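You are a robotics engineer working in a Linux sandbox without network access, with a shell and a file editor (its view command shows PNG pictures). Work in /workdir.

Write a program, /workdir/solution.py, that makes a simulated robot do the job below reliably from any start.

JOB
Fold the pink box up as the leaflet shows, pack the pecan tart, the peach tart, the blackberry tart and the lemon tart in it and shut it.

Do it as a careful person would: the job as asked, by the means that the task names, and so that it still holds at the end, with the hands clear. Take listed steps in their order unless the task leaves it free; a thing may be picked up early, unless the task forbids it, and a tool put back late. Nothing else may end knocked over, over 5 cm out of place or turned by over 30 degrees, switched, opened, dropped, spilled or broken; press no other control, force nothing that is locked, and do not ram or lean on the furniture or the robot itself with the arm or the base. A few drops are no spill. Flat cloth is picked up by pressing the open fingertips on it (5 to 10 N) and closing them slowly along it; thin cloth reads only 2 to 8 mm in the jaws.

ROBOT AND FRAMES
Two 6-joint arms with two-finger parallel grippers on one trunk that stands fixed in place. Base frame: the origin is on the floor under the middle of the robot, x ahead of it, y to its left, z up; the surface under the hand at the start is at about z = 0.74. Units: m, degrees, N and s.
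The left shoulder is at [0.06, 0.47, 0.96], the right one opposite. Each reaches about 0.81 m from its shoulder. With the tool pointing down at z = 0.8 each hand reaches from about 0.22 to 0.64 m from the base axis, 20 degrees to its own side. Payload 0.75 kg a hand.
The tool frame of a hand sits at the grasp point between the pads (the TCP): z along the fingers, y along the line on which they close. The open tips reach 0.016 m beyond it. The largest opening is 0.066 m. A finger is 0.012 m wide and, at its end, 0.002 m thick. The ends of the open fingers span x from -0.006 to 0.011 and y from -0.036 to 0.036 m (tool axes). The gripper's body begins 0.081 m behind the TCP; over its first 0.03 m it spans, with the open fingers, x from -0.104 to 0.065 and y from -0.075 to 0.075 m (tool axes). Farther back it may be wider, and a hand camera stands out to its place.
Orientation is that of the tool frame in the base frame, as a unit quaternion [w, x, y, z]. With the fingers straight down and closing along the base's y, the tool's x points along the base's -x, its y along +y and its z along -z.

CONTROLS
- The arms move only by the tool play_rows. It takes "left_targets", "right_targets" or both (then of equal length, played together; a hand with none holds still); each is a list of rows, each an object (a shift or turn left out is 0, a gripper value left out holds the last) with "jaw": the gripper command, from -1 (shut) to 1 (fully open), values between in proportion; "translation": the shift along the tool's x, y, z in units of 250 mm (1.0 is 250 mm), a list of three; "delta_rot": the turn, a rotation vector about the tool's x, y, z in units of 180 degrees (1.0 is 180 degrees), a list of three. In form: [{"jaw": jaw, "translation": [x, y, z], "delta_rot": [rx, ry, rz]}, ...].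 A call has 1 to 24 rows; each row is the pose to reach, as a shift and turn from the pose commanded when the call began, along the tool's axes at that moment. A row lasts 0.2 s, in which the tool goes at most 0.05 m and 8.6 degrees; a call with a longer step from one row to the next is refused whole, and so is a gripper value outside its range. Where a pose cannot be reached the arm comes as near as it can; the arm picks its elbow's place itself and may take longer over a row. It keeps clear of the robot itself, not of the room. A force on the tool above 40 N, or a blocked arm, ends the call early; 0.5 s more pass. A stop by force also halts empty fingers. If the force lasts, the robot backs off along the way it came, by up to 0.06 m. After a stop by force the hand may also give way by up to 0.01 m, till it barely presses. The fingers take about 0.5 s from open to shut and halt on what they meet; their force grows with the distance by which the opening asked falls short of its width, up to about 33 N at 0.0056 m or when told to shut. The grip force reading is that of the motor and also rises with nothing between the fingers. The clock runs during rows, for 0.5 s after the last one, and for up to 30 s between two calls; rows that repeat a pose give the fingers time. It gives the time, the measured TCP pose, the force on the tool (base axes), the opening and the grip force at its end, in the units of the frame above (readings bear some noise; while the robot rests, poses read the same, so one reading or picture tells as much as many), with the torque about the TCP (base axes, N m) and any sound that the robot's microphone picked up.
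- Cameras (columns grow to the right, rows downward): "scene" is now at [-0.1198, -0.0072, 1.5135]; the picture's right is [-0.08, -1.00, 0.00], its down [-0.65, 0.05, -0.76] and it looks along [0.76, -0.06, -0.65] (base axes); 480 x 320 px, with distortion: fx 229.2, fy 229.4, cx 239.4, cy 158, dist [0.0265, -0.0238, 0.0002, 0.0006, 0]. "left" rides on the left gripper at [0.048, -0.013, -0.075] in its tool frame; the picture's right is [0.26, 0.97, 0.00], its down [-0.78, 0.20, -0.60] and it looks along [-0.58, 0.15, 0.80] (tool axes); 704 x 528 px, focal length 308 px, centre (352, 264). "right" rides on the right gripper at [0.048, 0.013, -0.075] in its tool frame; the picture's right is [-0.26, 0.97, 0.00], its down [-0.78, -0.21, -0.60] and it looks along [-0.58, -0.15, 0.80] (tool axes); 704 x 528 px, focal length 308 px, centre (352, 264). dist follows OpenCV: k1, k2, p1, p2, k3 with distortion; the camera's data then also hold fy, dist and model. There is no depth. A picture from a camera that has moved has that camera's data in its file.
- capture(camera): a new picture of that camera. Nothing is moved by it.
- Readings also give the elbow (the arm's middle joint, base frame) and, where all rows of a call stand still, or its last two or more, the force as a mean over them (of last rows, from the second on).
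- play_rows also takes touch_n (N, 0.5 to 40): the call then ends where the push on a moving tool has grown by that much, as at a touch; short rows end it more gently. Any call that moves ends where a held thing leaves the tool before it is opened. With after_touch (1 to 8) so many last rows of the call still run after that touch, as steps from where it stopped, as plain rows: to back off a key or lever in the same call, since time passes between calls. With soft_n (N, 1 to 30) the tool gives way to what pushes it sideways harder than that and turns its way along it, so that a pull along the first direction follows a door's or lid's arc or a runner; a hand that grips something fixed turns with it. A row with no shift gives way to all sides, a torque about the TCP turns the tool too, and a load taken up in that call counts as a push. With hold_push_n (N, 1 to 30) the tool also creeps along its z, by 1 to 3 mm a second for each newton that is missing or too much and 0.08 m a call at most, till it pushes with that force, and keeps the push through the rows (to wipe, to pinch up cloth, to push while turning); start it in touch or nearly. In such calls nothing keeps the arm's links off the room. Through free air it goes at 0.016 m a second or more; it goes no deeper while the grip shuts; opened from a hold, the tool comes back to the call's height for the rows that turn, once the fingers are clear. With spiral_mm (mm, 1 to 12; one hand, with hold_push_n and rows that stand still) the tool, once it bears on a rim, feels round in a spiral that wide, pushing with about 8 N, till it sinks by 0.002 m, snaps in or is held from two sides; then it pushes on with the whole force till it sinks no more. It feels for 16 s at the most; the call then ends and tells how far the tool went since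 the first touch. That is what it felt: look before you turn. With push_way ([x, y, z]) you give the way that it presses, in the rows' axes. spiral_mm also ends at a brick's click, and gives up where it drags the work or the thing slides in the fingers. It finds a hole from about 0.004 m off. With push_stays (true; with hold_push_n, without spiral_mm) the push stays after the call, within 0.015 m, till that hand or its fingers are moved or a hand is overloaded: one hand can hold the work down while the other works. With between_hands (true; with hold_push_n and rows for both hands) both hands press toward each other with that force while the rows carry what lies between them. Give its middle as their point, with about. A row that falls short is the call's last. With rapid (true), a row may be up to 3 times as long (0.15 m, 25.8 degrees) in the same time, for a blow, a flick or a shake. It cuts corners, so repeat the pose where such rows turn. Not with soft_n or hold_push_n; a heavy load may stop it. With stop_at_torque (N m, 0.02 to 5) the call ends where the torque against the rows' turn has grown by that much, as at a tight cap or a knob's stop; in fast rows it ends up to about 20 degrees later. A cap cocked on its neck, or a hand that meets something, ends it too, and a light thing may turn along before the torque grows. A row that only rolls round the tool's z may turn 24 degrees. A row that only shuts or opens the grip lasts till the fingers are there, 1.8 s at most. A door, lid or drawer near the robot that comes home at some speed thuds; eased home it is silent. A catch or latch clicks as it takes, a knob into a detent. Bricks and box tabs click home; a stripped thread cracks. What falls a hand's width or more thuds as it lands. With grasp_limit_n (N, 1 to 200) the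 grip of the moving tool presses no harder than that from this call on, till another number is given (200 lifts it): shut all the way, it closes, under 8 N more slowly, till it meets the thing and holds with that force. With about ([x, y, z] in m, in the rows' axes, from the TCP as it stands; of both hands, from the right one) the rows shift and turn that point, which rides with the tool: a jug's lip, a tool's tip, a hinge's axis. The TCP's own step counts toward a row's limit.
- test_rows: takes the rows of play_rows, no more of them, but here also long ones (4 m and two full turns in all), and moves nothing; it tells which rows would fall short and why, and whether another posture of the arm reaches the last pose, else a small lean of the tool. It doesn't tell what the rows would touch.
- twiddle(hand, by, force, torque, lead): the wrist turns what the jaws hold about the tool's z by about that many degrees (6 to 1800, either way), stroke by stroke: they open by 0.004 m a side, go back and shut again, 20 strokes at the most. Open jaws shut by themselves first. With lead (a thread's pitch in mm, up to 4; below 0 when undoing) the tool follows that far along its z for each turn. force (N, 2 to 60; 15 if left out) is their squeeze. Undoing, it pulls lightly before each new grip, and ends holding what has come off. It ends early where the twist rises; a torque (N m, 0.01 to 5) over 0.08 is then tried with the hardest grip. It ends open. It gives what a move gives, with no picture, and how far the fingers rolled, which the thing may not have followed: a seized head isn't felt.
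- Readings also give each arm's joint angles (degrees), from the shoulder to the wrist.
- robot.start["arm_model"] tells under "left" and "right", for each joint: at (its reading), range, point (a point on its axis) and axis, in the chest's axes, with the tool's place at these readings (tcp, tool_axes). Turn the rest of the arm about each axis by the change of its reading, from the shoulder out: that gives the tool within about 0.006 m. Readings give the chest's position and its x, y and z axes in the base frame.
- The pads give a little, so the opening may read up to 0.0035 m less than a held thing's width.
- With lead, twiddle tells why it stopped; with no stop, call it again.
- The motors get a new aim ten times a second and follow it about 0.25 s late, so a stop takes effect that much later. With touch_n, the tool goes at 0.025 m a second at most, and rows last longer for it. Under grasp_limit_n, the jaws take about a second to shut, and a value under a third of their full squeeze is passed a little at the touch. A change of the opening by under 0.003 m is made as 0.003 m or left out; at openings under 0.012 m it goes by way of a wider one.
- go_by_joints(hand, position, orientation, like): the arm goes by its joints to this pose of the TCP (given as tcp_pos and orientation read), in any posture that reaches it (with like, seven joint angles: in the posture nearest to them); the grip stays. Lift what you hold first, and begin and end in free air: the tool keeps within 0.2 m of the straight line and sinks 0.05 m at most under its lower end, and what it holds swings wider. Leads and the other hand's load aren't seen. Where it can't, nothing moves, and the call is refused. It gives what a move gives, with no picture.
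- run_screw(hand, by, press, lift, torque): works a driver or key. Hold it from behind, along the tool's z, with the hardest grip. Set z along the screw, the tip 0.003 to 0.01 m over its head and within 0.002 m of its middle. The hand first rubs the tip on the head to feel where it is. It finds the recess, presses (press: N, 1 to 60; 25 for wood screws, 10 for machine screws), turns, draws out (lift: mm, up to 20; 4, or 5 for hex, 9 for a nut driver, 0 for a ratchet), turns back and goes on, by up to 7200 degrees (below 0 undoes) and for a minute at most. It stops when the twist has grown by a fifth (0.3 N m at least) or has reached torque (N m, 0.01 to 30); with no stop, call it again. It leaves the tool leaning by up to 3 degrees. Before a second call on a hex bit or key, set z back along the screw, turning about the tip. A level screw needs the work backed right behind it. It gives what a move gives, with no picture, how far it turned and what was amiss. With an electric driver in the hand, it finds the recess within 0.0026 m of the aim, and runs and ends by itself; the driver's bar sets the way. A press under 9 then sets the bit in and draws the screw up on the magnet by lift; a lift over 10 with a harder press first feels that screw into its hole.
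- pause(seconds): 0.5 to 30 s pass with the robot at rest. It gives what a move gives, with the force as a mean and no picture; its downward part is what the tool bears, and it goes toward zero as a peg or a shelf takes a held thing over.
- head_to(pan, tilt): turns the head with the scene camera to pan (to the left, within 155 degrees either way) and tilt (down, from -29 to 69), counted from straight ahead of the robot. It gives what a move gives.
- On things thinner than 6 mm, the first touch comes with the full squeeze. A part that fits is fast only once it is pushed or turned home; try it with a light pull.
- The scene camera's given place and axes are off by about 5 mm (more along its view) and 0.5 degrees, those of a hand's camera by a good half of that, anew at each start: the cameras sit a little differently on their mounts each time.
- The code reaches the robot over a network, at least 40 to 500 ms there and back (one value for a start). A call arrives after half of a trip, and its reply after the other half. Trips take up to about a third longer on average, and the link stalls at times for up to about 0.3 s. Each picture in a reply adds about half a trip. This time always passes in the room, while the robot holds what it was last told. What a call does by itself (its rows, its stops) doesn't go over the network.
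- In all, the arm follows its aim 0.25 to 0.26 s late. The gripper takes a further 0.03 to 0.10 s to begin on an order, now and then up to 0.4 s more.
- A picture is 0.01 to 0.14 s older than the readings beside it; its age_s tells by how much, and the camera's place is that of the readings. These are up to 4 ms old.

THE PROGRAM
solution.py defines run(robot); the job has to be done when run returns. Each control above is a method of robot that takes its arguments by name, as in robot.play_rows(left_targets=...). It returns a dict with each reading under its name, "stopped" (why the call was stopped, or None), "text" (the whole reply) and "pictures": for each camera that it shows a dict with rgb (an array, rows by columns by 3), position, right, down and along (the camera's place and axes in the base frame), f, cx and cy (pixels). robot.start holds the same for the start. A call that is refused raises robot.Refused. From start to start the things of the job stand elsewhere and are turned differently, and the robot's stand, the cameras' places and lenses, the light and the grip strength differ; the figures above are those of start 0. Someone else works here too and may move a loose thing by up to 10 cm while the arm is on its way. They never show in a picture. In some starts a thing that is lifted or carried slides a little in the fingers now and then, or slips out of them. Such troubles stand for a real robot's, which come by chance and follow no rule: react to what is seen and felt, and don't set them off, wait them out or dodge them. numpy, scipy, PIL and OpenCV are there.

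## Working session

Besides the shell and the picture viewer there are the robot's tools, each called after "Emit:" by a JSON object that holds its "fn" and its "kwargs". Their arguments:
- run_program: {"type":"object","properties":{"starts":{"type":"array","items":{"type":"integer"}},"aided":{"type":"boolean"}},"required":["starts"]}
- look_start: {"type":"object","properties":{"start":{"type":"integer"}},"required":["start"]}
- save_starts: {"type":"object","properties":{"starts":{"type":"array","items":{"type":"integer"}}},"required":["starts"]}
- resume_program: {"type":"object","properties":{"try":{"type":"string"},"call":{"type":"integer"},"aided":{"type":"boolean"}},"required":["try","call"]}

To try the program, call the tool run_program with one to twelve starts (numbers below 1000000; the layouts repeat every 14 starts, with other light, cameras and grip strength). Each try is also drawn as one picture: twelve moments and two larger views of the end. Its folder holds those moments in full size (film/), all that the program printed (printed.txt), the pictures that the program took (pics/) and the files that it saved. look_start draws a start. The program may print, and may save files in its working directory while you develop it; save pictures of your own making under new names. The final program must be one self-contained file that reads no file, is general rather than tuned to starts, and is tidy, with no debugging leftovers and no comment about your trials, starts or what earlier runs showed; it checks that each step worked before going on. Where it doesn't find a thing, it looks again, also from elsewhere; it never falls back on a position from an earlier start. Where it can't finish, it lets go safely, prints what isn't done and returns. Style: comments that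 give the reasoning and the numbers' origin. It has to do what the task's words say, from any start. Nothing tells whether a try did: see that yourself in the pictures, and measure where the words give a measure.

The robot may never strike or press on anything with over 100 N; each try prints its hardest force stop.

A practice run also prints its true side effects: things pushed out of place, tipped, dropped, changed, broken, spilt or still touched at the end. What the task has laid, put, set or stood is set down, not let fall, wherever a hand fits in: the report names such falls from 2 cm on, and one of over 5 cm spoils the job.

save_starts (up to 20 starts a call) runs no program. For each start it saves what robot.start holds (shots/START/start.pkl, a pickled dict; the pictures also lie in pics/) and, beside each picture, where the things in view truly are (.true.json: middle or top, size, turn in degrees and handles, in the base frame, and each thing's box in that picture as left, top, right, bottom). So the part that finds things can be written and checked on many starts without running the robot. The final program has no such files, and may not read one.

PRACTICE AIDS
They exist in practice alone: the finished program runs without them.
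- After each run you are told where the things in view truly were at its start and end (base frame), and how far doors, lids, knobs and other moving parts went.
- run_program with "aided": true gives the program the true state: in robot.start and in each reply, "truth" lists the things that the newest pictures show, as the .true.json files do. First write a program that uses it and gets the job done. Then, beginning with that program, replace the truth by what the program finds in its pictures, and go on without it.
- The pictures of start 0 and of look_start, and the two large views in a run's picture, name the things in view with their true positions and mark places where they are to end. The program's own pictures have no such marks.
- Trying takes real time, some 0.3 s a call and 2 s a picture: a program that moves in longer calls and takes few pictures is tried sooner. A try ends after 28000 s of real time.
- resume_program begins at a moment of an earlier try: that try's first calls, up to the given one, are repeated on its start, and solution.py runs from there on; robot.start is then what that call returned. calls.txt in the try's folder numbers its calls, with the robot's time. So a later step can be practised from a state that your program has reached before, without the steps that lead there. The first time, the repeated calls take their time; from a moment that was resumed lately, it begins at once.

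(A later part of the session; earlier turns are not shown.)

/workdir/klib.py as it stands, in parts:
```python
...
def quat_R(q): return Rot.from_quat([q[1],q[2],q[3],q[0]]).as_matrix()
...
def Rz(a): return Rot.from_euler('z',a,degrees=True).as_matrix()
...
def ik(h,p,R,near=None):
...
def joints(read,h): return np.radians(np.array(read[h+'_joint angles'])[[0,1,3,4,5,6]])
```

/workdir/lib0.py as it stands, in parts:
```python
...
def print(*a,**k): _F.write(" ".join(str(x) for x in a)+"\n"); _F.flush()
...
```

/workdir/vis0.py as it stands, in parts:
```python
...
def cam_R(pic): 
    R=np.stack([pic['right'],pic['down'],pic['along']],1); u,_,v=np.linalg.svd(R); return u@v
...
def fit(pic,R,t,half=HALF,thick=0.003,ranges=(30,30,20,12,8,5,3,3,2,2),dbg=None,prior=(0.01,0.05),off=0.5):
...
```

```bash
cd /workdir; ls; wc -l *.py
```

```text
dbg
dev1.py
e1.py
e2.py
e3.py
e4.py
e5.py
e6.py
e7.py
e8.py
e9.py
geo.py
kin0.py
klib.py
lib0.py
mk.sh
mont.py
pics
r2.py
rect.py
runs
shots
solution.py
start0
t1.py
t2.py
t3.py
t4.py
t5.py
t6.py
vis0.py
  108 dev1.py
   23 e1.py
   14 e2.py
   22 e3.py
   39 e4.py
   19 e5.py
   11 e6.py
   21 e7.py
   14 e8.py
   20 e9.py
   12 geo.py
   27 kin0.py
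   69 klib.py
   44 lib0.py
   14 mont.py
   17 r2.py
   24 rect.py
  292 solution.py
   20 t1.py
    9 t2.py
   17 t3.py
   36 t4.py
   14 t5.py
   16 t6.py
   93 vis0.py
  995 total
```

```bash
cd /workdir; cat lib0.py kin0.py vis0.py dev1.py
```

```text
import numpy as np, json, pickle
from scipy.spatial.transform import Rotation as Rot
from PIL import Image
np.set_printoptions(suppress=True,precision=4,linewidth=160)
_F=open("log.txt","a")
def print(*a,**k): _F.write(" ".join(str(x) for x in a)+"\n"); _F.flush()
def quat_R(q): return Rot.from_quat([q[1],q[2],q[3],q[0]]).as_matrix()
def R_quat(R):
    q=Rot.from_matrix(R).as_quat(); return [q[3],q[0],q[1],q[2]]
DOWN=np.diag([-1.,1,-1])
def Rz(a): return Rot.from_euler('z',a,degrees=True).as_matrix()
def Ry(a): return Rot.from_euler('y',a,degrees=True).as_matrix()
def Rx(a): return Rot.from_euler('x',a,degrees=True).as_matrix()
def pose(az,tilt,roll=0):
    "fingers lean by tilt from straight down toward heading az; roll about fingers"
    return Rz(az)@Ry(-tilt)@DOWN@Rz(roll)

class Bot:
    def __init__(s,robot):
        s.r=robot; s.last=robot.start; s.log=[]
        s.cmd={h:(np.array(s.last[h+'_tcp_pos']),quat_R(s.last[h+'_orientation'])) for h in('left','right')}
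    def go(s,h,p,R,jaw=None,step=0.04,**kw):
        p=np.array(p,float)
        p0,R0=s.cmd[h]
        rv=Rot.from_matrix(R0.T@R).as_rotvec()
        n=int(max(np.linalg.norm(p-p0)/step,np.degrees(np.linalg.norm(rv))/7))+1
        P=[(p0+(p-p0)*k/n,R0@Rot.from_rotvec(rv*k/n).as_matrix()) for k in range(1,n+1)]
        for i in range(0,n,24):
            pc,Rc=s.cmd[h]; rows=[]
            for pp,RR in P[i:i+24]:
                r={'translation':list(Rc.T@(pp-pc)/0.25),'delta_rot':list(Rot.from_matrix(Rc.T@RR).as_rotvec()/np.pi)}
                if jaw is not None: r['jaw']=jaw
                rows.append(r)
            s.last=s.r.play_rows(**{h+'_targets':rows},**kw)
            s.cmd[h]=(pp,RR)
        print(h,'cmd',np.round(p,4),'err',np.round(1000*(s.last[h+'_tcp_pos']-p),1),'dR',np.round(np.degrees(Rot.from_matrix(quat_R(s.last[h+'_orientation'])@R.T).as_rotvec()),2),s.last[h+'_ft_force'],s.last['stopped'],s.last[h+'_joint angles'])
        extra=[l for l in s.last['text'].split('\n') if not l.startswith(('left','right','time','chest','head'))]
        if extra: print('   TEXT',extra)
        return s.last
    def snap(s,c):
        r=s.r.capture(camera=c)
        s.log.append(dict(cam=c,pic=r['pictures'][c],truth=r.get('truth'),read={k:v for k,v in s.last.items() if k not in('pictures','text','truth')}))
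        return r
    def save(s): pickle.dump(s.log,open('log.pkl','wb'))
SH={'left':np.array([0.06,0.47,0.96]),'right':np.array([0.06,-0.47,0.96])}
SG={'left':-1.,'right':1.}
L_TOOL=0.1997
def _rz(a): c,s=np.cos(a),np.sin(a); return np.array([[c,-s,0],[s,c,0],[0,0,1]])
def _ry(a): c,s=np.cos(a),np.sin(a); return np.array([[c,0,s],[0,1,0],[-s,0,c]])
def fk(h,q,full=False):
    "q: six angles (rad) as read"
    g=SG[h]; R1=_rz(g*q[0]); R2=R1@_ry(q[1]); e=SH[h]+R2@[0.06,0,0.3]; R3=R2@_ry(q[2]); w=e+R3@[0,0,0.3]
    R4=R3@_rz(g*q[3]); R5=R4@_ry(q[4]); R=R5@_rz(g*q[5]); p=w+R[:,2]*L_TOOL
    if full:
        ax=[np.array([0,0,g]),R1[:,1],R1[:,1],g*R3[:,2],R4[:,1],g*R[:,2]]; pt=[SH[h],SH[h],e,w,w,w]
        J=np.array([np.r_[np.cross(a,p-o),a] for a,o in zip(ax,pt)]).T
        return p,R,J,e,w
    return p,R
def ik(h,p,R,near=None):
    g=SG[h]; w=p-R[:,2]*L_TOOL-SH[h]; a=np.arctan2(w[1],w[0]); r=np.hypot(w[0],w[1]); d=np.hypot(r,w[2]); l1=np.hypot(0.06,0.3); l2=0.3
    c=(d*d-l1*l1-l2*l2)/(2*l1*l2)
    if c>0.9999: return None
    b=np.arccos(c); o=np.arctan2(0.06,0.3)
    q2=np.arctan2(r,w[2])-np.arctan2(l2*np.sin(b),l1+l2*np.cos(b))-o; q3=b+o
    M=(_rz(a)@_ry(q2+q3)).T@R; best=None
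    for s in(1,-1):
        q5=s*np.arccos(np.clip(M[2,2],-1,1)); q4=np.arctan2(s*M[1,2],s*M[0,2]); q6=np.arctan2(s*M[2,1],-s*M[2,0])
        q=np.array([g*a,q2,q3,g*q4,q5,g*q6]); cost=abs(q[3]) if near is None else abs(q-near).sum()
        if best is None or cost<best[0]: best=(cost,q)
    return best[1]
def joints(read,h): return np.radians(np.array(read[h+'_joint angles'])[[0,1,3,4,5,6]])
import numpy as np, cv2
from scipy.spatial.transform import Rotation as Rot
from scipy.ndimage import map_coordinates
HALF=[(0,-187),(25.5,-187),(26.5,-189.5),(59,-189.5),(60,-187),(74.5,-187),(74.5,-132.5),(78,-132.5),(78,-78.5),(80,-78.5),(80,-136.7),(116,-136.7),(125.8,-118),(125.8,-78.3),(127.7,-78.3),(127.7,78.3),(125.8,78.3),(125.8,116),(116,135.4),(79.7,135.4),(79.7,78.3),(76.5,78.3),(76.5,132.5),(72.3,132.5),(72.3,138),(80,140.5),(88,145),(97,155),(107,170),(114.5,185.5),(114.5,262),(72.3,277.5),(72.3,285),(66,285),(53.5,327),(0,327)]
def outline(half=HALF):
    h=np.array(half,float); full=np.vstack([h,(h*[-1,1])[::-1][1:-1]])
    segs=[(full[i],full[(i+1)%len(full)]) for i in range(len(full))]
    for sx in(1,-1):
        q=np.array([(24.5,-72),(61,-72),(61,-77),(24.5,-77)],float)*[sx,1]
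        if sx<0:q=q[::-1]
        segs+=[(q[i],q[(i+1)%4]) for i in range(4)]
    P=[];T=[];I=[]
    for i,(a,b) in enumerate(segs):
        l=np.linalg.norm(b-a)
        if l<4.5: continue
        n=max(1,int(l/4))
        for t in (np.arange(n)+.5)/n: P.append(a+(b-a)*t);T.append((b-a)/l);I.append(i)
    return np.array(P)/1000,np.array(T),np.array(I),segs
def cam_R(pic): 
    R=np.stack([pic['right'],pic['down'],pic['along']],1); u,_,v=np.linalg.svd(R); return u@v
def project(pic,R,t,P):
    c=(P-t)@R; z=np.maximum(c[:,2],1e-3); x=c[:,0]/z;y=c[:,1]/z
    if 'dist' in pic:
        k1,k2,p1,p2,k3=pic['dist']; r2=np.minimum(x*x+y*y,2); g=1+k1*r2+k2*r2*r2+k3*r2**3
        x,y=x*g+2*p1*x*y+p2*(r2+2*x*x),y*g+p1*(r2+2*y*y)+2*p2*x*y
    return np.stack([pic['f']*x+pic['cx'],pic.get('fy',pic['f'])*y+pic['cy']],1),c[:,2]
def fit(pic,R,t,half=HALF,thick=0.003,ranges=(30,30,20,12,8,5,3,3,2,2),dbg=None,prior=(0.01,0.05),off=0.5):
    "camera pose (R,t) in box frame, z=0 table"
    P2,T2,I,segs=outline(half)
    img=pic['rgb'].astype('f4'); B=cv2.GaussianBlur(0.6*img[...,2]+0.4*img[...,0],(0,0),0.8); V=cv2.GaussianBlur(img.max(2),(0,0),0.8)
    H,W=B.shape; R0,t0=R.copy(),t.copy()
    N2=np.stack([T2[:,1],-T2[:,0]],1)
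    for rg in ranges:
        facing=((t[:2]-P2)*N2).sum(1)>0
        P=np.c_[P2,np.full(len(P2),thick)]
        uv,z=project(pic,R,t,P); uv2,_=project(pic,R,t,P+np.c_[T2,0*z]*1e-4); uv3,_=project(pic,R,t,P+np.c_[N2,0*z]*1e-4)
        d=uv2-uv; n=np.stack([d[:,1],-d[:,0]],1); n/=np.linalg.norm(n,axis=1,keepdims=True)+1e-12; n*=np.sign(((uv3-uv)*n).sum(1))[:,None]
        ok=(z>0.02)&(uv[:,0]>3)&(uv[:,0]<W-3)&(uv[:,1]>3)&(uv[:,1]<H-3)
        s=np.arange(-rg-2,rg+2.01,0.5)
        S=uv[:,None]+n[:,None]*s[None,:,None]-off
        prof=map_coordinates(B,[S[...,1],S[...,0]],order=1,mode='nearest'); pv=map_coordinates(V,[S[...,1],S[...,0]],order=1,mode='nearest')
        g=prof[:,2:-6]-prof[:,6:-2]; ss=s[4:-4]
        g=np.where(pv[:,8:]<0.22*pv[:,:-8],0,g) if rg>4 else g
        g=np.where(pv[:,8:]<45,g*(rg<=4),g)
        sc=g*np.exp(-0.5*(ss/(rg*0.8))**2)
        k=np.clip(sc.argmax(1),1,len(ss)-2); r=np.arange(len(k)); a,b,c=g[r,k-1],g[r,k],g[r,k+1]
        e=ss[k]+0.5*np.clip(0.5*(a-c)/np.minimum(a-2*b+c,-1e-6),-1,1)
        ok&=(b>15)&(pv[r,k]>70)
        tgt=uv+n*e[:,None]
        for it in range(4):
            res=((project(pic,R,t,P)[0]-tgt)*n).sum(1)
            J=np.zeros((len(P),6))
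            for j in range(6):
                dx=np.zeros(6);dx[j]=1e-5
                J[:,j]=(((project(pic,Rot.from_rotvec(dx[3:]).as_matrix()@R,t+dx[:3],P)[0]-tgt)*n).sum(1)-res)/1e-5
            c=max(0.6,rg*0.25); w=ok/(1+(res/c)**2)**2/c**2*0.3
            pw=np.array([1/prior[0]**2]*3+[1/prior[1]**2]*3); x0=np.r_[t-t0,Rot.from_matrix(R@R0.T).as_rotvec()]
            A=J.T@(J*w[:,None])+np.diag(pw); dx=-np.linalg.solve(A,J.T@(w*res)+pw*x0)
            t=t+dx[:3];R=Rot.from_rotvec(dx[3:]).as_matrix()@R
    res=((project(pic,R,t,P)[0]-tgt)*n).sum(1); good=ok&(abs(res)<1.5)
    mm=1e-4/np.maximum(abs(((uv3-uv)*n).sum(1)),1e-9)
    if dbg is not None:
        im=cv2.resize(np.ascontiguousarray(pic['rgb']),None,fx=2,fy=2)
        for p,gd in zip(project(pic,R,t,P)[0],good): cv2.circle(im,(int(np.clip(p[0]*2,-9,1e4)),int(np.clip(p[1]*2,-9,1e4))),2,(0,255,0) if gd else (0,0,255),-1)
        cv2.imwrite(dbg,im[...,::-1])
    return R,t,dict(n=good.sum(),rms=res[good].std(),I=I[ok],res=(-res*mm)[ok],facing=facing[ok],cov=np.linalg.inv(A),px=mm[ok])
PIX={-1:[(190,173.5),(249.2,170.2),(248.4,199.6),(198.3,289.5)],1:[(500,245.3),(452.2,219.1),(439.8,242.7),(448.5,289.5)]}
def corners(pic,h):
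    V=cv2.GaussianBlur(pic['rgb'].astype('f4').max(2),(0,0),0.7); out={}
    for s,pts in PIX.items():
        pts=np.array(pts,float)
        if h=='right': pts[:,0]=704-pts[:,0]
        cen=pts.mean(0); S=[];N=[];I=[]
        for i in range(3):
            a,b=pts[i],pts[i+1]; l=np.linalg.norm(b-a); n=np.array([b[1]-a[1],a[0]-b[0]])/l; n*=np.sign(n@(a-cen))
            for t in np.linspace(0.12,0.88,20): S.append(a+(b-a)*t);N.append(n);I.append(i)
        S,N,I=map(np.array,(S,N,I)); g=np.mgrid[-30:31,-30:31].reshape(2,-1).T
        f=lambda P:map_coordinates(V,[P[...,1]-.5,P[...,0]-.5],order=1,mode='nearest')
        P=S[None]+g[:,None]; sc=np.minimum(np.log((f(P+2.5*N)+8)/(f(P-2.5*N)+8)),0.6).sum(1); S=S+g[sc.argmax()]
        ss=np.arange(-5,5.01,0.25); pr=f(S[:,None]+N[:,None]*ss[:,None]); gr=np.maximum(np.diff(pr,axis=1),0)**3; e=(gr*(ss[:-1]+.125)).sum(1)/gr.sum(1); E=S+N*e[:,None]
        ln=[cv2.fitLine(E[I==i].astype('f4'),cv2.DIST_WELSCH,0.5,0.01,0.01).ravel() for i in range(3)]
        H=[np.cross([l[2],l[3],1],[l[2]+l[0]*50,l[3]+l[1]*50,1]) for l in ln]; c=[np.cross(H[i],H[i+1]) for i in range(2)]; c=[x[:2]/x[2] for x in c]
        out[s*(1 if h=='left' else -1)]=(c,ln,sc.max())
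    return out

TIPS=np.array([[x,s*0.033,0.0157] for s in(-1,1) for x in(0.0093,-0.001)])
from scipy.optimize import least_squares
def mount(d,h):
    pic=d['pictures'][h]; R=quat_R(d[h+'_orientation']); t=R.T@(pic['position']-d[h+'_tcp_pos']); C=R.T@cam_R(pic)
    o=corners(pic,h); uv=np.array([o[s][0][k] for s in(-1,1) for k in(0,1)])
    f=lambda e:np.r_[((project(pic,Rot.from_rotvec(e[3:]).as_matrix()@C,t+e[:3],TIPS)[0]-uv)/0.4).ravel(),e[:3]/0.003,e[3:]/0.005]
    e=least_squares(f,np.zeros(6),loss='soft_l1',x_scale=0.001).x
    return Rot.from_rotvec(e[3:]).as_matrix()@C,t+e[:3]
START=3
D=np.radians([0.0,0.85,0.3,0.3,0.35,0.3]); BIAS0=np.radians([0,-1.0,-0.45,0,0,0])
QLO=np.radians([-175,-104,2,-175,-105,-175]); QHI=np.radians([175,70,178,175,126,175])
KJ=np.array([66,280,280,20,60,20.])
def rv(R): return Rot.from_matrix(R).as_rotvec()
def rm(v): return Rot.from_rotvec(v).as_matrix()
def V(*a): return np.array(a,float)
def frame(z,y):
    z=V(*z); z/=np.linalg.norm(z); y=V(*y); y=y-z*(y@z); y/=np.linalg.norm(y); return np.stack([np.cross(y,z),y,z],1)
class Arm:
    def __init__(s,h):
        s.h=h; s.bias=BIAS0.copy(); s.sg=np.zeros(6); s.dp=np.zeros(3); s.dR=np.eye(3); s.jaw=1.; s.side=0; s.F=np.zeros(3); s.Fto=np.zeros(3)
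    def off(s,side=None,jaw=None):
        side=s.side if side is None else side; jaw=s.jaw if jaw is None else jaw
        return V(0.004,side*(jaw+1)/2*0.033,0.016)
class Dev:
    """poses are (tip position, R) in the box frame (z=0 table)"""
    def __init__(s,robot):
        s.r=robot; s.last=robot.start; s.A={h:Arm(h) for h in('left','right')}; s.truth={}; s.upd(robot.start); s.log=[]; s.n=0
        s.setbox(); s.mount={h:mount(pickle.load(open('/workdir/shots/%d/start.pkl'%START,'rb')) if robot.start['time']>0 else robot.start,h) for h in s.A}
    def upd(s,r):
        for t in r.get('truth') or []: s.truth[t['name']]=t
    def setbox(s):
        b=s.truth['pink box']; s.bp=V(b['centre'][0],b['centre'][1],0.74); s.bR=Rz(b['yaw'])
    def angles(s,r=None):
        T=(r or s.last).get('truth') or []
        o=' '.join('%s=%.0f'%(''.join(w[0] for w in t['name'].split()[2:]).upper(),t['now']) for t in T if 'now' in t and abs(t['now'])>0.6)
        for t in T:
            if t['name']=='pink box': o+=' box%d,%d,%d y%.0f'%(*[round(1000*x) for x in t['centre']],t['yaw'])+(' TILT%s'%t['tilt'] if t['tilt'] else '')
        return o
    def qm(s,h): return ik(h,V(*s.last[h+'_tcp_pos']),quat_R(s.last[h+'_orientation']),joints(s.last,h))
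    def to_read(s,h,p,R,jaw=None):
        a=s.A[h]; Rw=s.bR@R; return s.bp+s.bR@p-Rw@a.off(jaw=jaw)-a.dp, a.dR.T@Rw
    def from_read(s,h,p,R):
        a=s.A[h]; Rw=a.dR@R; return s.bR.T@(p+a.dp+Rw@a.off()-s.bp), s.bR.T@Rw
    def at(s,h): return s.from_read(h,V(*s.last[h+'_tcp_pos']),quat_R(s.last[h+'_orientation']))
    def des(s,h): return s.from_read(h,*fk(h,s.A[h].qd))
    def jump(s,h,p,R,like=None):
        a=s.A[h]; pr,Rr=s.to_read(h,V(*p),R); q=ik(h,pr,Rr,like); assert q is not None,'reach'
        q0=joints(s.last,h); a.sg=np.sign(q-q0); a.qd=q; a.cmd=fk(h,q+a.bias+D*a.sg)
        l=np.degrees(q); s.last=s.r.go_by_joints(hand=h,position=list(a.cmd[0]),orientation=R_quat(a.cmd[1]),like=[l[0],l[1],0,*l[2:]]); s.rep('jump',[h])
    def dense(s,h,wps,step,rstep):
        a=s.A[h]; p0,R0=s.des(h); j0=a.jaw; out=[]
        for w in wps:
            p=V(*w[0]); R=w[1] if len(w)>1 and w[1] is not None else R0; j=w[2] if len(w)>2 else j0
            v=rv(R0.T@R); n=int(max(np.linalg.norm(p-p0)/step,np.degrees(np.linalg.norm(v))/rstep,abs(j-j0)/0.5)-1e-6)+1
            out+=[(p0+(p-p0)*k/n,R0@rm(v*k/n),j0+(j-j0)*k/n) for k in range(1,n+1)]; p0,R0,j0=p,R,j
        return out
    def cmds(s,h,P):
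        a=s.A[h]; C=[]; F0=a.F.copy()
        for k,(p,R,j) in enumerate(P):
            a.F=F0+(a.Fto-F0)*(k+1)/len(P)
            q=ik(h,*s.to_read(h,p,R,j),a.qd); assert q is not None,('reach',h,p)
            assert (q>QLO).all() and (q<QHI).all(),('limit',h,np.degrees(q))
            a.sg=np.clip(a.sg+(q-a.qd)/np.radians(0.1),-1,1); a.qd=q; a.jaw=j
            _,Rq,J,_,_=fk(h,q,True); Fw=s.bR@a.F; tau=J.T@np.r_[Fw,np.cross(Rq@a.off(),Fw)]
            C.append((*fk(h,q+a.bias+D*a.sg+tau/KJ),j))
        return C
    def play(s,C,**kw):
        n=max(len(c) for c in C.values())
        for i in range(0,n,24):
            arg={}
            for h,c in C.items():
                a=s.A[h]; pc,Rc=a.cmd; c=(c+[c[-1]]*n)[:n][i:i+24]
                arg[h+'_targets']=[{'translation':list(Rc.T@(p-pc)/0.25),'delta_rot':list(rv(Rc.T@R)/np.pi),'jaw':float(j)} for p,R,j in c]; a.cmd=c[-1][:2]
            s.last=s.r.play_rows(**arg,**kw); s.upd(s.last)
            for h in C:
                qm=s.qm(h); qc=ik(h,*s.A[h].cmd,qm)
                if qm is not None and qc is not None: open('id.txt','a').write(json.dumps([h,list(qm),list(qc),list(s.last[h+'_ft_force']),list(s.last[h+'_wrist_torque'])])+'\n')
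            ex=[l for l in s.last['text'].split('\n') if not l.startswith(('left','right','time','chest','head'))]
            if s.last['stopped']: print('   STOP',s.last['stopped']); raise SystemExit
    def ang(s,n): return s.truth['pink box '+n]['now']
    def rep(s,tag,hs):
        if not tag: return
        for h in hs:
            p,R=s.at(h); d,Rd=s.des(h)
            print('%-6s'%tag,h[0].upper(),'want',np.round(d*1000).astype(int),'err %.1f %.1f %.1f'%tuple((p-d)*1000),'F %.0f %.0f %.0f'%tuple(s.last[h+'_ft_force']),'w%.1f'%(s.last[h+'_width']*1000),s.angles())
    def move(s,h,*wps,step=0.025,rstep=6,tag='',**kw):
        s.play({h:s.cmds(h,s.dense(h,wps,step,rstep))},**kw); s.rep(tag,[h])
    def both(s,W,step=0.025,rstep=6,tag='',**kw):
        s.play({h:s.cmds(h,s.dense(h,w,step,rstep)) for h,w in W.items()},**kw); s.rep(tag,list(W))
    def settle(s,h,n=2):
        a=s.A[h]
        for k in range(n):
            e=a.qd-s.qm(h)
            if np.linalg.norm(s.at(h)[0]-s.des(h)[0])<0.001: break
            big=abs(e)>np.radians(0.12); a.sg=np.where(big,np.sign(e),a.sg); a.bias=a.bias+e*big*0.8
            s.play({h:[(*fk(h,a.qd+a.bias+D*a.sg),a.jaw)]*2})
        s.rep('settle',[h])
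    def snap(s,c,tag=''):
        r=s.r.capture(camera=c); s.upd(r); s.n+=1; s.last=dict(s.last,truth=r.get('truth'))
        s.log.append(dict(cam=c,pic=r['pictures'][c],truth=r.get('truth'),read={k:v for k,v in s.last.items() if k not in('pictures','text','truth')}))
        Image.fromarray(r['pictures'][c]['rgb']).save('s%02d_%s_%s.png'%(s.n,tag,c)); return r['pictures'][c]
    def calib(s,h):
        pic=s.snap(h,'calib'); s.setbox(); a=s.A[h]
        R0=s.bR.T@cam_R(pic); t0=s.bR.T@(pic['position']-s.bp); R,t,inf=fit(pic,R0,t0)
        C,c=s.mount[h]; Rt=s.bR@R@C.T; a.dp=s.bp+s.bR@t-Rt@c-V(*s.last[h+'_tcp_pos']); a.dR=Rt@quat_R(s.last[h+'_orientation']).T
        print('calib',h,inf['n'],np.round(a.dp*1000,1),np.round(np.degrees(rv(a.dR)),1))
    def push(s,h,F,n=3,**kw):
        s.A[h].Fto=V(*F); s.move(h,*[(s.des(h)[0],)]*n,**kw)
    def touch(s,h,zmin=-0.012,f=5.):
        p,R=s.des(h)
        while p[2]>zmin:
            p=p-[0,0,0.002]; s.play({h:s.cmds(h,[(p,R,s.A[h].jaw)])})
            if s.last[h+'_ft_force'][2]>f: break
        return s.at(h)[0][2]
def arc(side_sign,r,deg,y,hx=0.0765):
    a=np.radians(deg); return V(side_sign*(hx+r*np.cos(a)),y,0.0015+r*np.sin(a))
```

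```bash
cd /workdir; cat e9.py e4.py mk.sh mont.py; ls runs; ls runs/021_start0 | head -20; ls dbg; nproc; free -g
```

```text
def run(robot):
    d=Dev(robot); rng=np.random.default_rng(1); n=0
    for h in('left','right'):
        a=d.A[h]; n=0
        for k in range(3000):
            p=V(rng.uniform(-0.12,0.1),rng.uniform(-0.15,0.25),rng.uniform(0.09,0.14)); R=pose(rng.uniform(-180,180),rng.uniform(0,45),rng.uniform(-180,180))
            pr,Rr=d.to_read(h,p,R); q=ik(h,pr,Rr)
            if q is None or (q<QLO+0.1).any() or (q>QHI-0.12).any() or q[2]<0.4 or abs(q[4])<0.3 or abs(q[3])>1.6: continue
            w=fk(h,q,True)[4]
            if w[0]<0.27 or w[0]>0.56 or pr[0]<0.3 or pr[0]>0.55: continue
            C,c=d.mount[h]; t=p+R@(c-a.off()); al=R@C[:,2]
            if al[2]>-0.55: continue
            g=t-al*t[2]/al[2]
            if abs(g[0])>0.1 or not -0.15<g[1]<0.28: continue
            try: d.jump(h,p,R)
            except robot.Refused: continue
            d.snap(h); n+=1
            if n>=(24 if h=='left' else 12): break
        d.jump(h,d.bR.T@(V(0.35,0.45*(1 if h=='left' else -1),1.0)-d.bp),d.bR.T@DOWN)
    pickle.dump((d.log,d.mount,d.truth['pink box']),open('log.pkl','wb'))
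def run(robot):
    d=Dev(robot)
    h='left'; a=d.A[h]; a.side=0; L=0.051
    def P(t,z,w,dd):
        R=frame([-np.sin(np.radians(t)),0,-np.cos(np.radians(t))],[1,0,0])
        return V(-0.0765+dd,0.03,z)-R[:,1]*w/2,R
    def hold(n=3): return [(d.des(h)[0],)]*n
    def release():
        d.push(h,[0,0,-1]); a.jaw=1
        d.push(h,[0,0,0],grasp_limit_n=200)
        d.move(h,(d.des(h)[0]+d.des(h)[1][:,2]*-0.07,)); d.last=robot.pause(seconds=2); d.snap(h,'end'); d.rep('later',[h]); d.setbox()
    d.jump(h,*P(-2.6,0.07,0.066,0.013)); d.calib(h); d.move(h,P(-2.6,0.04,0.066,0.013)); d.calib(h)
    for k in range(3):
        a0=np.radians(d.ang('left side')); dd=min(0.062-L*np.cos(a0),0.022); s0=L*np.sin(a0)
        if a0>np.radians(43): break
        print('== PINCH',np.degrees(a0),dd)
        d.move(h,(*P(-3,0.06,0.066,dd),1)); d.move(h,P(-3,0.012,0.066,dd)); z=d.touch(h)+0.0015
        d.move(h,P(-3,z-0.0005,0.066,dd)); d.push(h,[0,0,-17],tag='press')
        a.jaw=-1; w=dd+L*np.cos(a0)
        d.move(h,*[P(-3,z,w,dd)]*4,tag='squeeze',grasp_limit_n=8)
        for b in np.radians(np.arange(np.degrees(a0)+12,120,12)):
            e=V(dd+L*np.cos(b),L*np.sin(b)); w=np.sqrt(e@e-s0**2); t=np.degrees(np.arctan2(e[1],e[0])-np.arctan2(s0,w))
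            if t>46: break
            d.move(h,P(t,z,w,dd),rstep=3,tag='t%d a%d w%d'%(t,np.degrees(b),w*1000),grasp_limit_n=float(max(4,8.5-6*np.sin(np.radians(t)))))
        d.snap(h,'top'); release()
    for tmax in(0,15,30,45):
        if d.ang('left side')<35: return
        print('== CLOSE',tmax); a0=np.radians(d.ang('left side'))
        dd=0.008
        d.move(h,(*P(0,0.07,0.066,dd+0.003),1)); d.move(h,P(0,0.012,0.066,dd)); z=d.touch(h)
        d.push(h,[0,0,-10],tag='press')
        for w in(0.04,0.025,0.012):
            d.move(h,(*P(0,z,w,dd),w/0.033-1),tag='w%d'%(w*1000),grasp_limit_n=10)
        a.Fto=V(0,0,0); d.move(h,(*P(0,0.018,0.003,0.0015),-1),*[P(0,0.018,0.003,0.0015)]*4,tag='grip')
        for t in range(15,tmax+1,15):
            R=P(t,0,0,0)[1]; d.move(h,(V(-0.0765,0.03,0.0015)-R[:,2]*0.017,R),rstep=3,tag='t%d'%t)
        d.snap(h,'top'); a.jaw=1
        d.move(h,*hold(),tag='open',grasp_limit_n=200)
        d.move(h,(d.des(h)[0]+d.des(h)[1][:,2]*-0.07,),tag='up'); d.last=robot.pause(seconds=10); d.snap(h,'end'); d.rep('later',[h]); d.setbox()
cat lib0.py kin0.py vis0.py dev1.py $1 > solution.py
import sys,glob
from PIL import Image, ImageDraw
def mont(files,cols,w,out='dbg/a.png',rot=True):
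    ims=[]
    for f in files:
        im=Image.open(f).convert('RGB')
        if rot and ('left' in f.split('/')[-1] or 'right' in f.split('/')[-1]): im=im.rotate(180)
        im=im.resize((w,int(w*im.height/im.width)),Image.LANCZOS); ImageDraw.Draw(im).text((4,4),f.split('/')[-1],fill=(255,255,0)); ims.append(im)
    h=max(i.height for i in ims); rows=(len(ims)+cols-1)//cols
    W=Image.new('RGB',(w*cols,h*rows))
    for i,im in enumerate(ims): W.paste(im,((i%cols)*w,(i//cols)*h))
    W.save(out)
if __name__=='__main__':
    cols,w=int(sys.argv[1]),int(sys.argv[2]); mont(sys.argv[3:],cols,w)
002_start0
003_start0
004_start0
005_start0
006_start0
007_start0
008_start0
009_start0
010_start0
011_start0
012_start0
013_start0
014_start0
015_start3
016_start3
017_start3
018_start3
019_start3
020_start3
021_start0
021_start10
021_start8
calls.txt
film
film.png
log.pkl
log.txt
pics
printed.txt
s01__left.png
s02__left.png
s03__left.png
s04__left.png
s05__left.png
s06__left.png
s07__left.png
s08__left.png
s09__left.png
s10__left.png
s11__left.png
s12__left.png
s13__left.png
a.png
b.png
f00_left.png
f01_left.png
f02_left.png
f03_left.png
f04_left.png
f05_left.png
f06_left.png
f07_left.png
f08_left.png
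f09_left.png
f10_scene.png
f11_right.png
f12_right.png
f13_right.png
f14_right.png
f15_right.png
f16_right.png
f17_right.png
f18_right.png
f19_scene.png
k0.png
k1.png
k12.png
k3.png
k5.png
k7.png
k9.png
lefts.png
rights.png
scenes.png
2
               total        used        free      shared  buff/cache   available
Mem:               3           0           3           0           0           3
Swap:              0           0           0
```

View /workdir/start0/pics/000_scene.png

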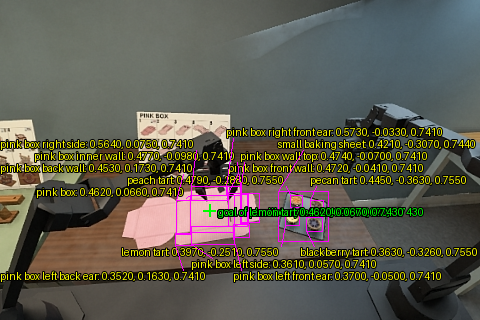

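```bash
cd /workdir; cat > t7.py <<'EOF'
exec(open('klib.py').read().replace('def print','def _p')); exec(open('vis0.py').read())
def rv(R): return Rot.from_matrix(R).as_rotvec()
out={}
for st in (0,10,8):
    log,mnt,b=pickle.load(open('runs/021_start%d/log.pkl'%st,'rb'))
    bp=np.array([b['centre'][0],b['centre'][1],0.74]); bR=Rz(b['yaw']); L=[]
    print(st,b)
    for e in log:
        h=e['cam']; pic=e['pic']; rd=e['read']
        R0=bR.T@cam_R(pic); t0=bR.T@(pic['position']-bp); R,t,inf=fit(pic,R0,t0)
        C,c=mnt[h]; Rt=bR@R@C.T; pt=bp+bR@t-Rt@c
        pr=np.array(rd[h+'_tcp_pos']); Rr=quat_R(rd[h+'_orientation']); q=ik(h,pr,Rr,joints(rd,h))
        L.append(dict(h=h,q=q,pr=pr,Rr=Rr,pt=pt,Rt=Rt,n=inf['n'],rms=inf['rms'],cov=inf['cov'],Rc=bR@R,tc=bp+bR@t,Rc0=cam_R(pic),tc0=np.array(pic['position'])))
        if st==0: print(h[0],inf['n'],'%.2f'%inf['rms'],np.round(np.degrees(q)),np.round((pt-pr)*1000,1),np.round(np.degrees(rv(Rt@Rr.T)),1))
    out[st]=(L,mnt)
pickle.dump(out,open('cal.pkl','wb'))
EOF
python3 t7.py
```

```text
0 {'name': 'pink box', 'centre': [0.462, 0.066, 0.741], 'size': [0.153, 0.163, 0.003], 'yaw': 5.0, 'tilt': 0, 'foot_top_z': [0.74, 0.743]}
l 153 0.43 [ 36.  18. 106.  -3.  50.  62.] [ 0.  -2.6  0. ] [-0.8 -0.2  0.1]
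l 205 0.43 [ 26.  39.  67.   6.  69. 139.] [-1.3 -1.  -0.2] [-0.8 -0.6  0.4]
l 232 0.47 [ 40.  18. 102.  -5.  67.  42.] [ 0.4 -2.   0.4] [-1.  -0.2 -0.1]
l 217 0.44 [ 40.  39.  73. -15.  87. -89.] [-2.3 -3.1 -0.6] [-0.7 -1.   0. ]
l 253 0.50 [ 51.  59.  35.  -0. 104.   9.] [-2.  -2.8  1.4] [-0.2 -0.3  0.3]
l 277 0.50 [ 30.  23.  97.  14.  46. 159.] [-0.8 -2.2 -0.6] [-0.8 -0.4  0.1]
l 205 0.48 [ 40.  57.  37.  -0.  87. -98.] [-1.8 -1.9  1.2] [-0.5 -0.7  0.2]
l 184 0.46 [ 38.  28.  91.   0.  60. 152.] [-1.  -1.7  0.3] [-1.2 -0.5  0.2]
l 264 0.49 [49. 51. 46.  3. 96.  4.] [-1.5 -2.9  1.2] [-0.3 -0.3  0.3]
l 213 0.42 [ 51.  57.  37.   4. 104. -18.] [-2.1 -1.3  1.5] [-0.4 -0.4  0.2]
l 137 0.43 [32. 38. 73.  2. 71. 58.] [-0.2 -1.8 -0.5] [-0.5 -0.3  0.3]
l 272 0.43 [  25.   25.   94.   -3.   63. -117.] [-1.3 -2.3 -1.1] [-0.5 -0.9  0.2]
l 291 0.45 [ 57.  39.  70. -16.  78.  51.] [-1.4 -3.2  1.4] [-1.1 -0.1  0.1]
l 270 0.46 [ 34.  44.  62.  10.  90. -75.] [-2.7 -2.9  0.1] [-0.  -1.1  0.1]
l 261 0.46 [ 28.  35.  90.  55.  34. 109.] [-1.8  0.9  0.6] [-0.6 -0.3  0.3]
l 246 0.44 [38. 40. 67. 28. 69. 81.] [-0.9 -0.7  0.9] [-0.8 -0.1  0.3]
l 183 0.41 [ 45.  38.  71.  12.  68. -48.] [-1.9 -3.2  1.7] [-0.2 -0.6  0.2]
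l 167 0.48 [  50.   19.  111.  -51.   52. -140.] [-2.  -3.  -0.1] [-1.7 -0.2 -0.6]
l 206 0.43 [ 30.  44.  59.   5.  82. 133.] [-1.6 -1.4  0.1] [-0.9 -0.7  0.5]
l 280 0.43 [ 34.  29.  89. -17.  45. -90.] [-1.7 -3.4  1.5] [-0.5 -0.9 -0.1]
l 172 0.44 [  53.   30.   93.  -36.   66. -113.] [-2.2 -3.6  0.3] [-1.4 -0.5 -0.3]
l 260 0.36 [  31.   24.   92.  -25.   57. -112.] [-0.4 -2.7 -1.5] [-0.9 -0.5  0.1]
l 202 0.50 [  43.   56.   45.   16.   57. -156.] [-1.  -2.1  0.8] [-0.8  0.   0.2]
l 278 0.42 [ 53.  16. 112. -28.  35. -54.] [-3.1 -5.   1.7] [-0.7 -0.6  0. ]
r 264 0.56 [ 68.  56.  43. -22.  65. 104.] [ 1.  -1.7 -3.4] [-2.4 -0.3  3.1]
r 270 0.52 [55. 43. 58. 15. 70. 69.] [-0.9 -0.  -2.5] [ 0.1 -0.7  4.1]
r 277 0.46 [57. 48. 56. 25. 54. 87.] [-0.   0.4 -2.2] [-0.3 -1.6  3.7]
r 247 0.39 [ 47.  58.  34.   4.  80. -10.] [-0.5  0.1 -1.2] [-0.6 -0.2  4.1]
r 319 0.54 [61. 47. 53. -9. 79. 14.] [ 0.6  0.4 -2.8] [-1.4  0.3  3.5]
r 406 0.44 [ 43.  54.  36.   1.  82. -59.] [-1.4  1.8 -0.8] [-0.7 -0.3  4.1]
r 255 0.52 [49. 62. 29.  3. 88. -1.] [-0.5  0.4 -0.8] [-0.6  0.3  4.1]
r 258 0.51 [ 62.  49.  54. -17.  86.  46.] [-0.2 -0.5 -3.4] [-1.4  1.1  3.7]
r 206 0.37 [ 51.  53.  51.  30.  54. 129.] [-0.6 -0.4 -2.2] [ 0.2 -1.7  3.7]
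r 171 0.40 [ 65.  51.  48. -14.  73. 142.] [-0.3 -1.8 -2.5] [-1.2  0.5  3.8]
r 266 0.45 [63. 55. 45. -7. 56. 82.] [ 0.5 -0.2 -2.2] [-1.9 -0.6  3.4]
r 154 0.45 [  52.   53.   48.   -2.   70. -167.] [-1.4 -1.4 -1.3] [ 0.1 -0.1  3.8]
10 {'name': 'pink box', 'centre': [0.419, 0.103, 0.741], 'size': [0.153, 0.163, 0.003], 'yaw': 18.0, 'tilt': 0, 'foot_top_z': [0.74, 0.743]}
8 {'name': 'pink box', 'centre': [0.445, 0.049, 0.741], 'size': [0.153, 0.163, 0.003], 'yaw': 1.0, 'tilt': 0, 'foot_top_z': [0.74, 0.743]}
```

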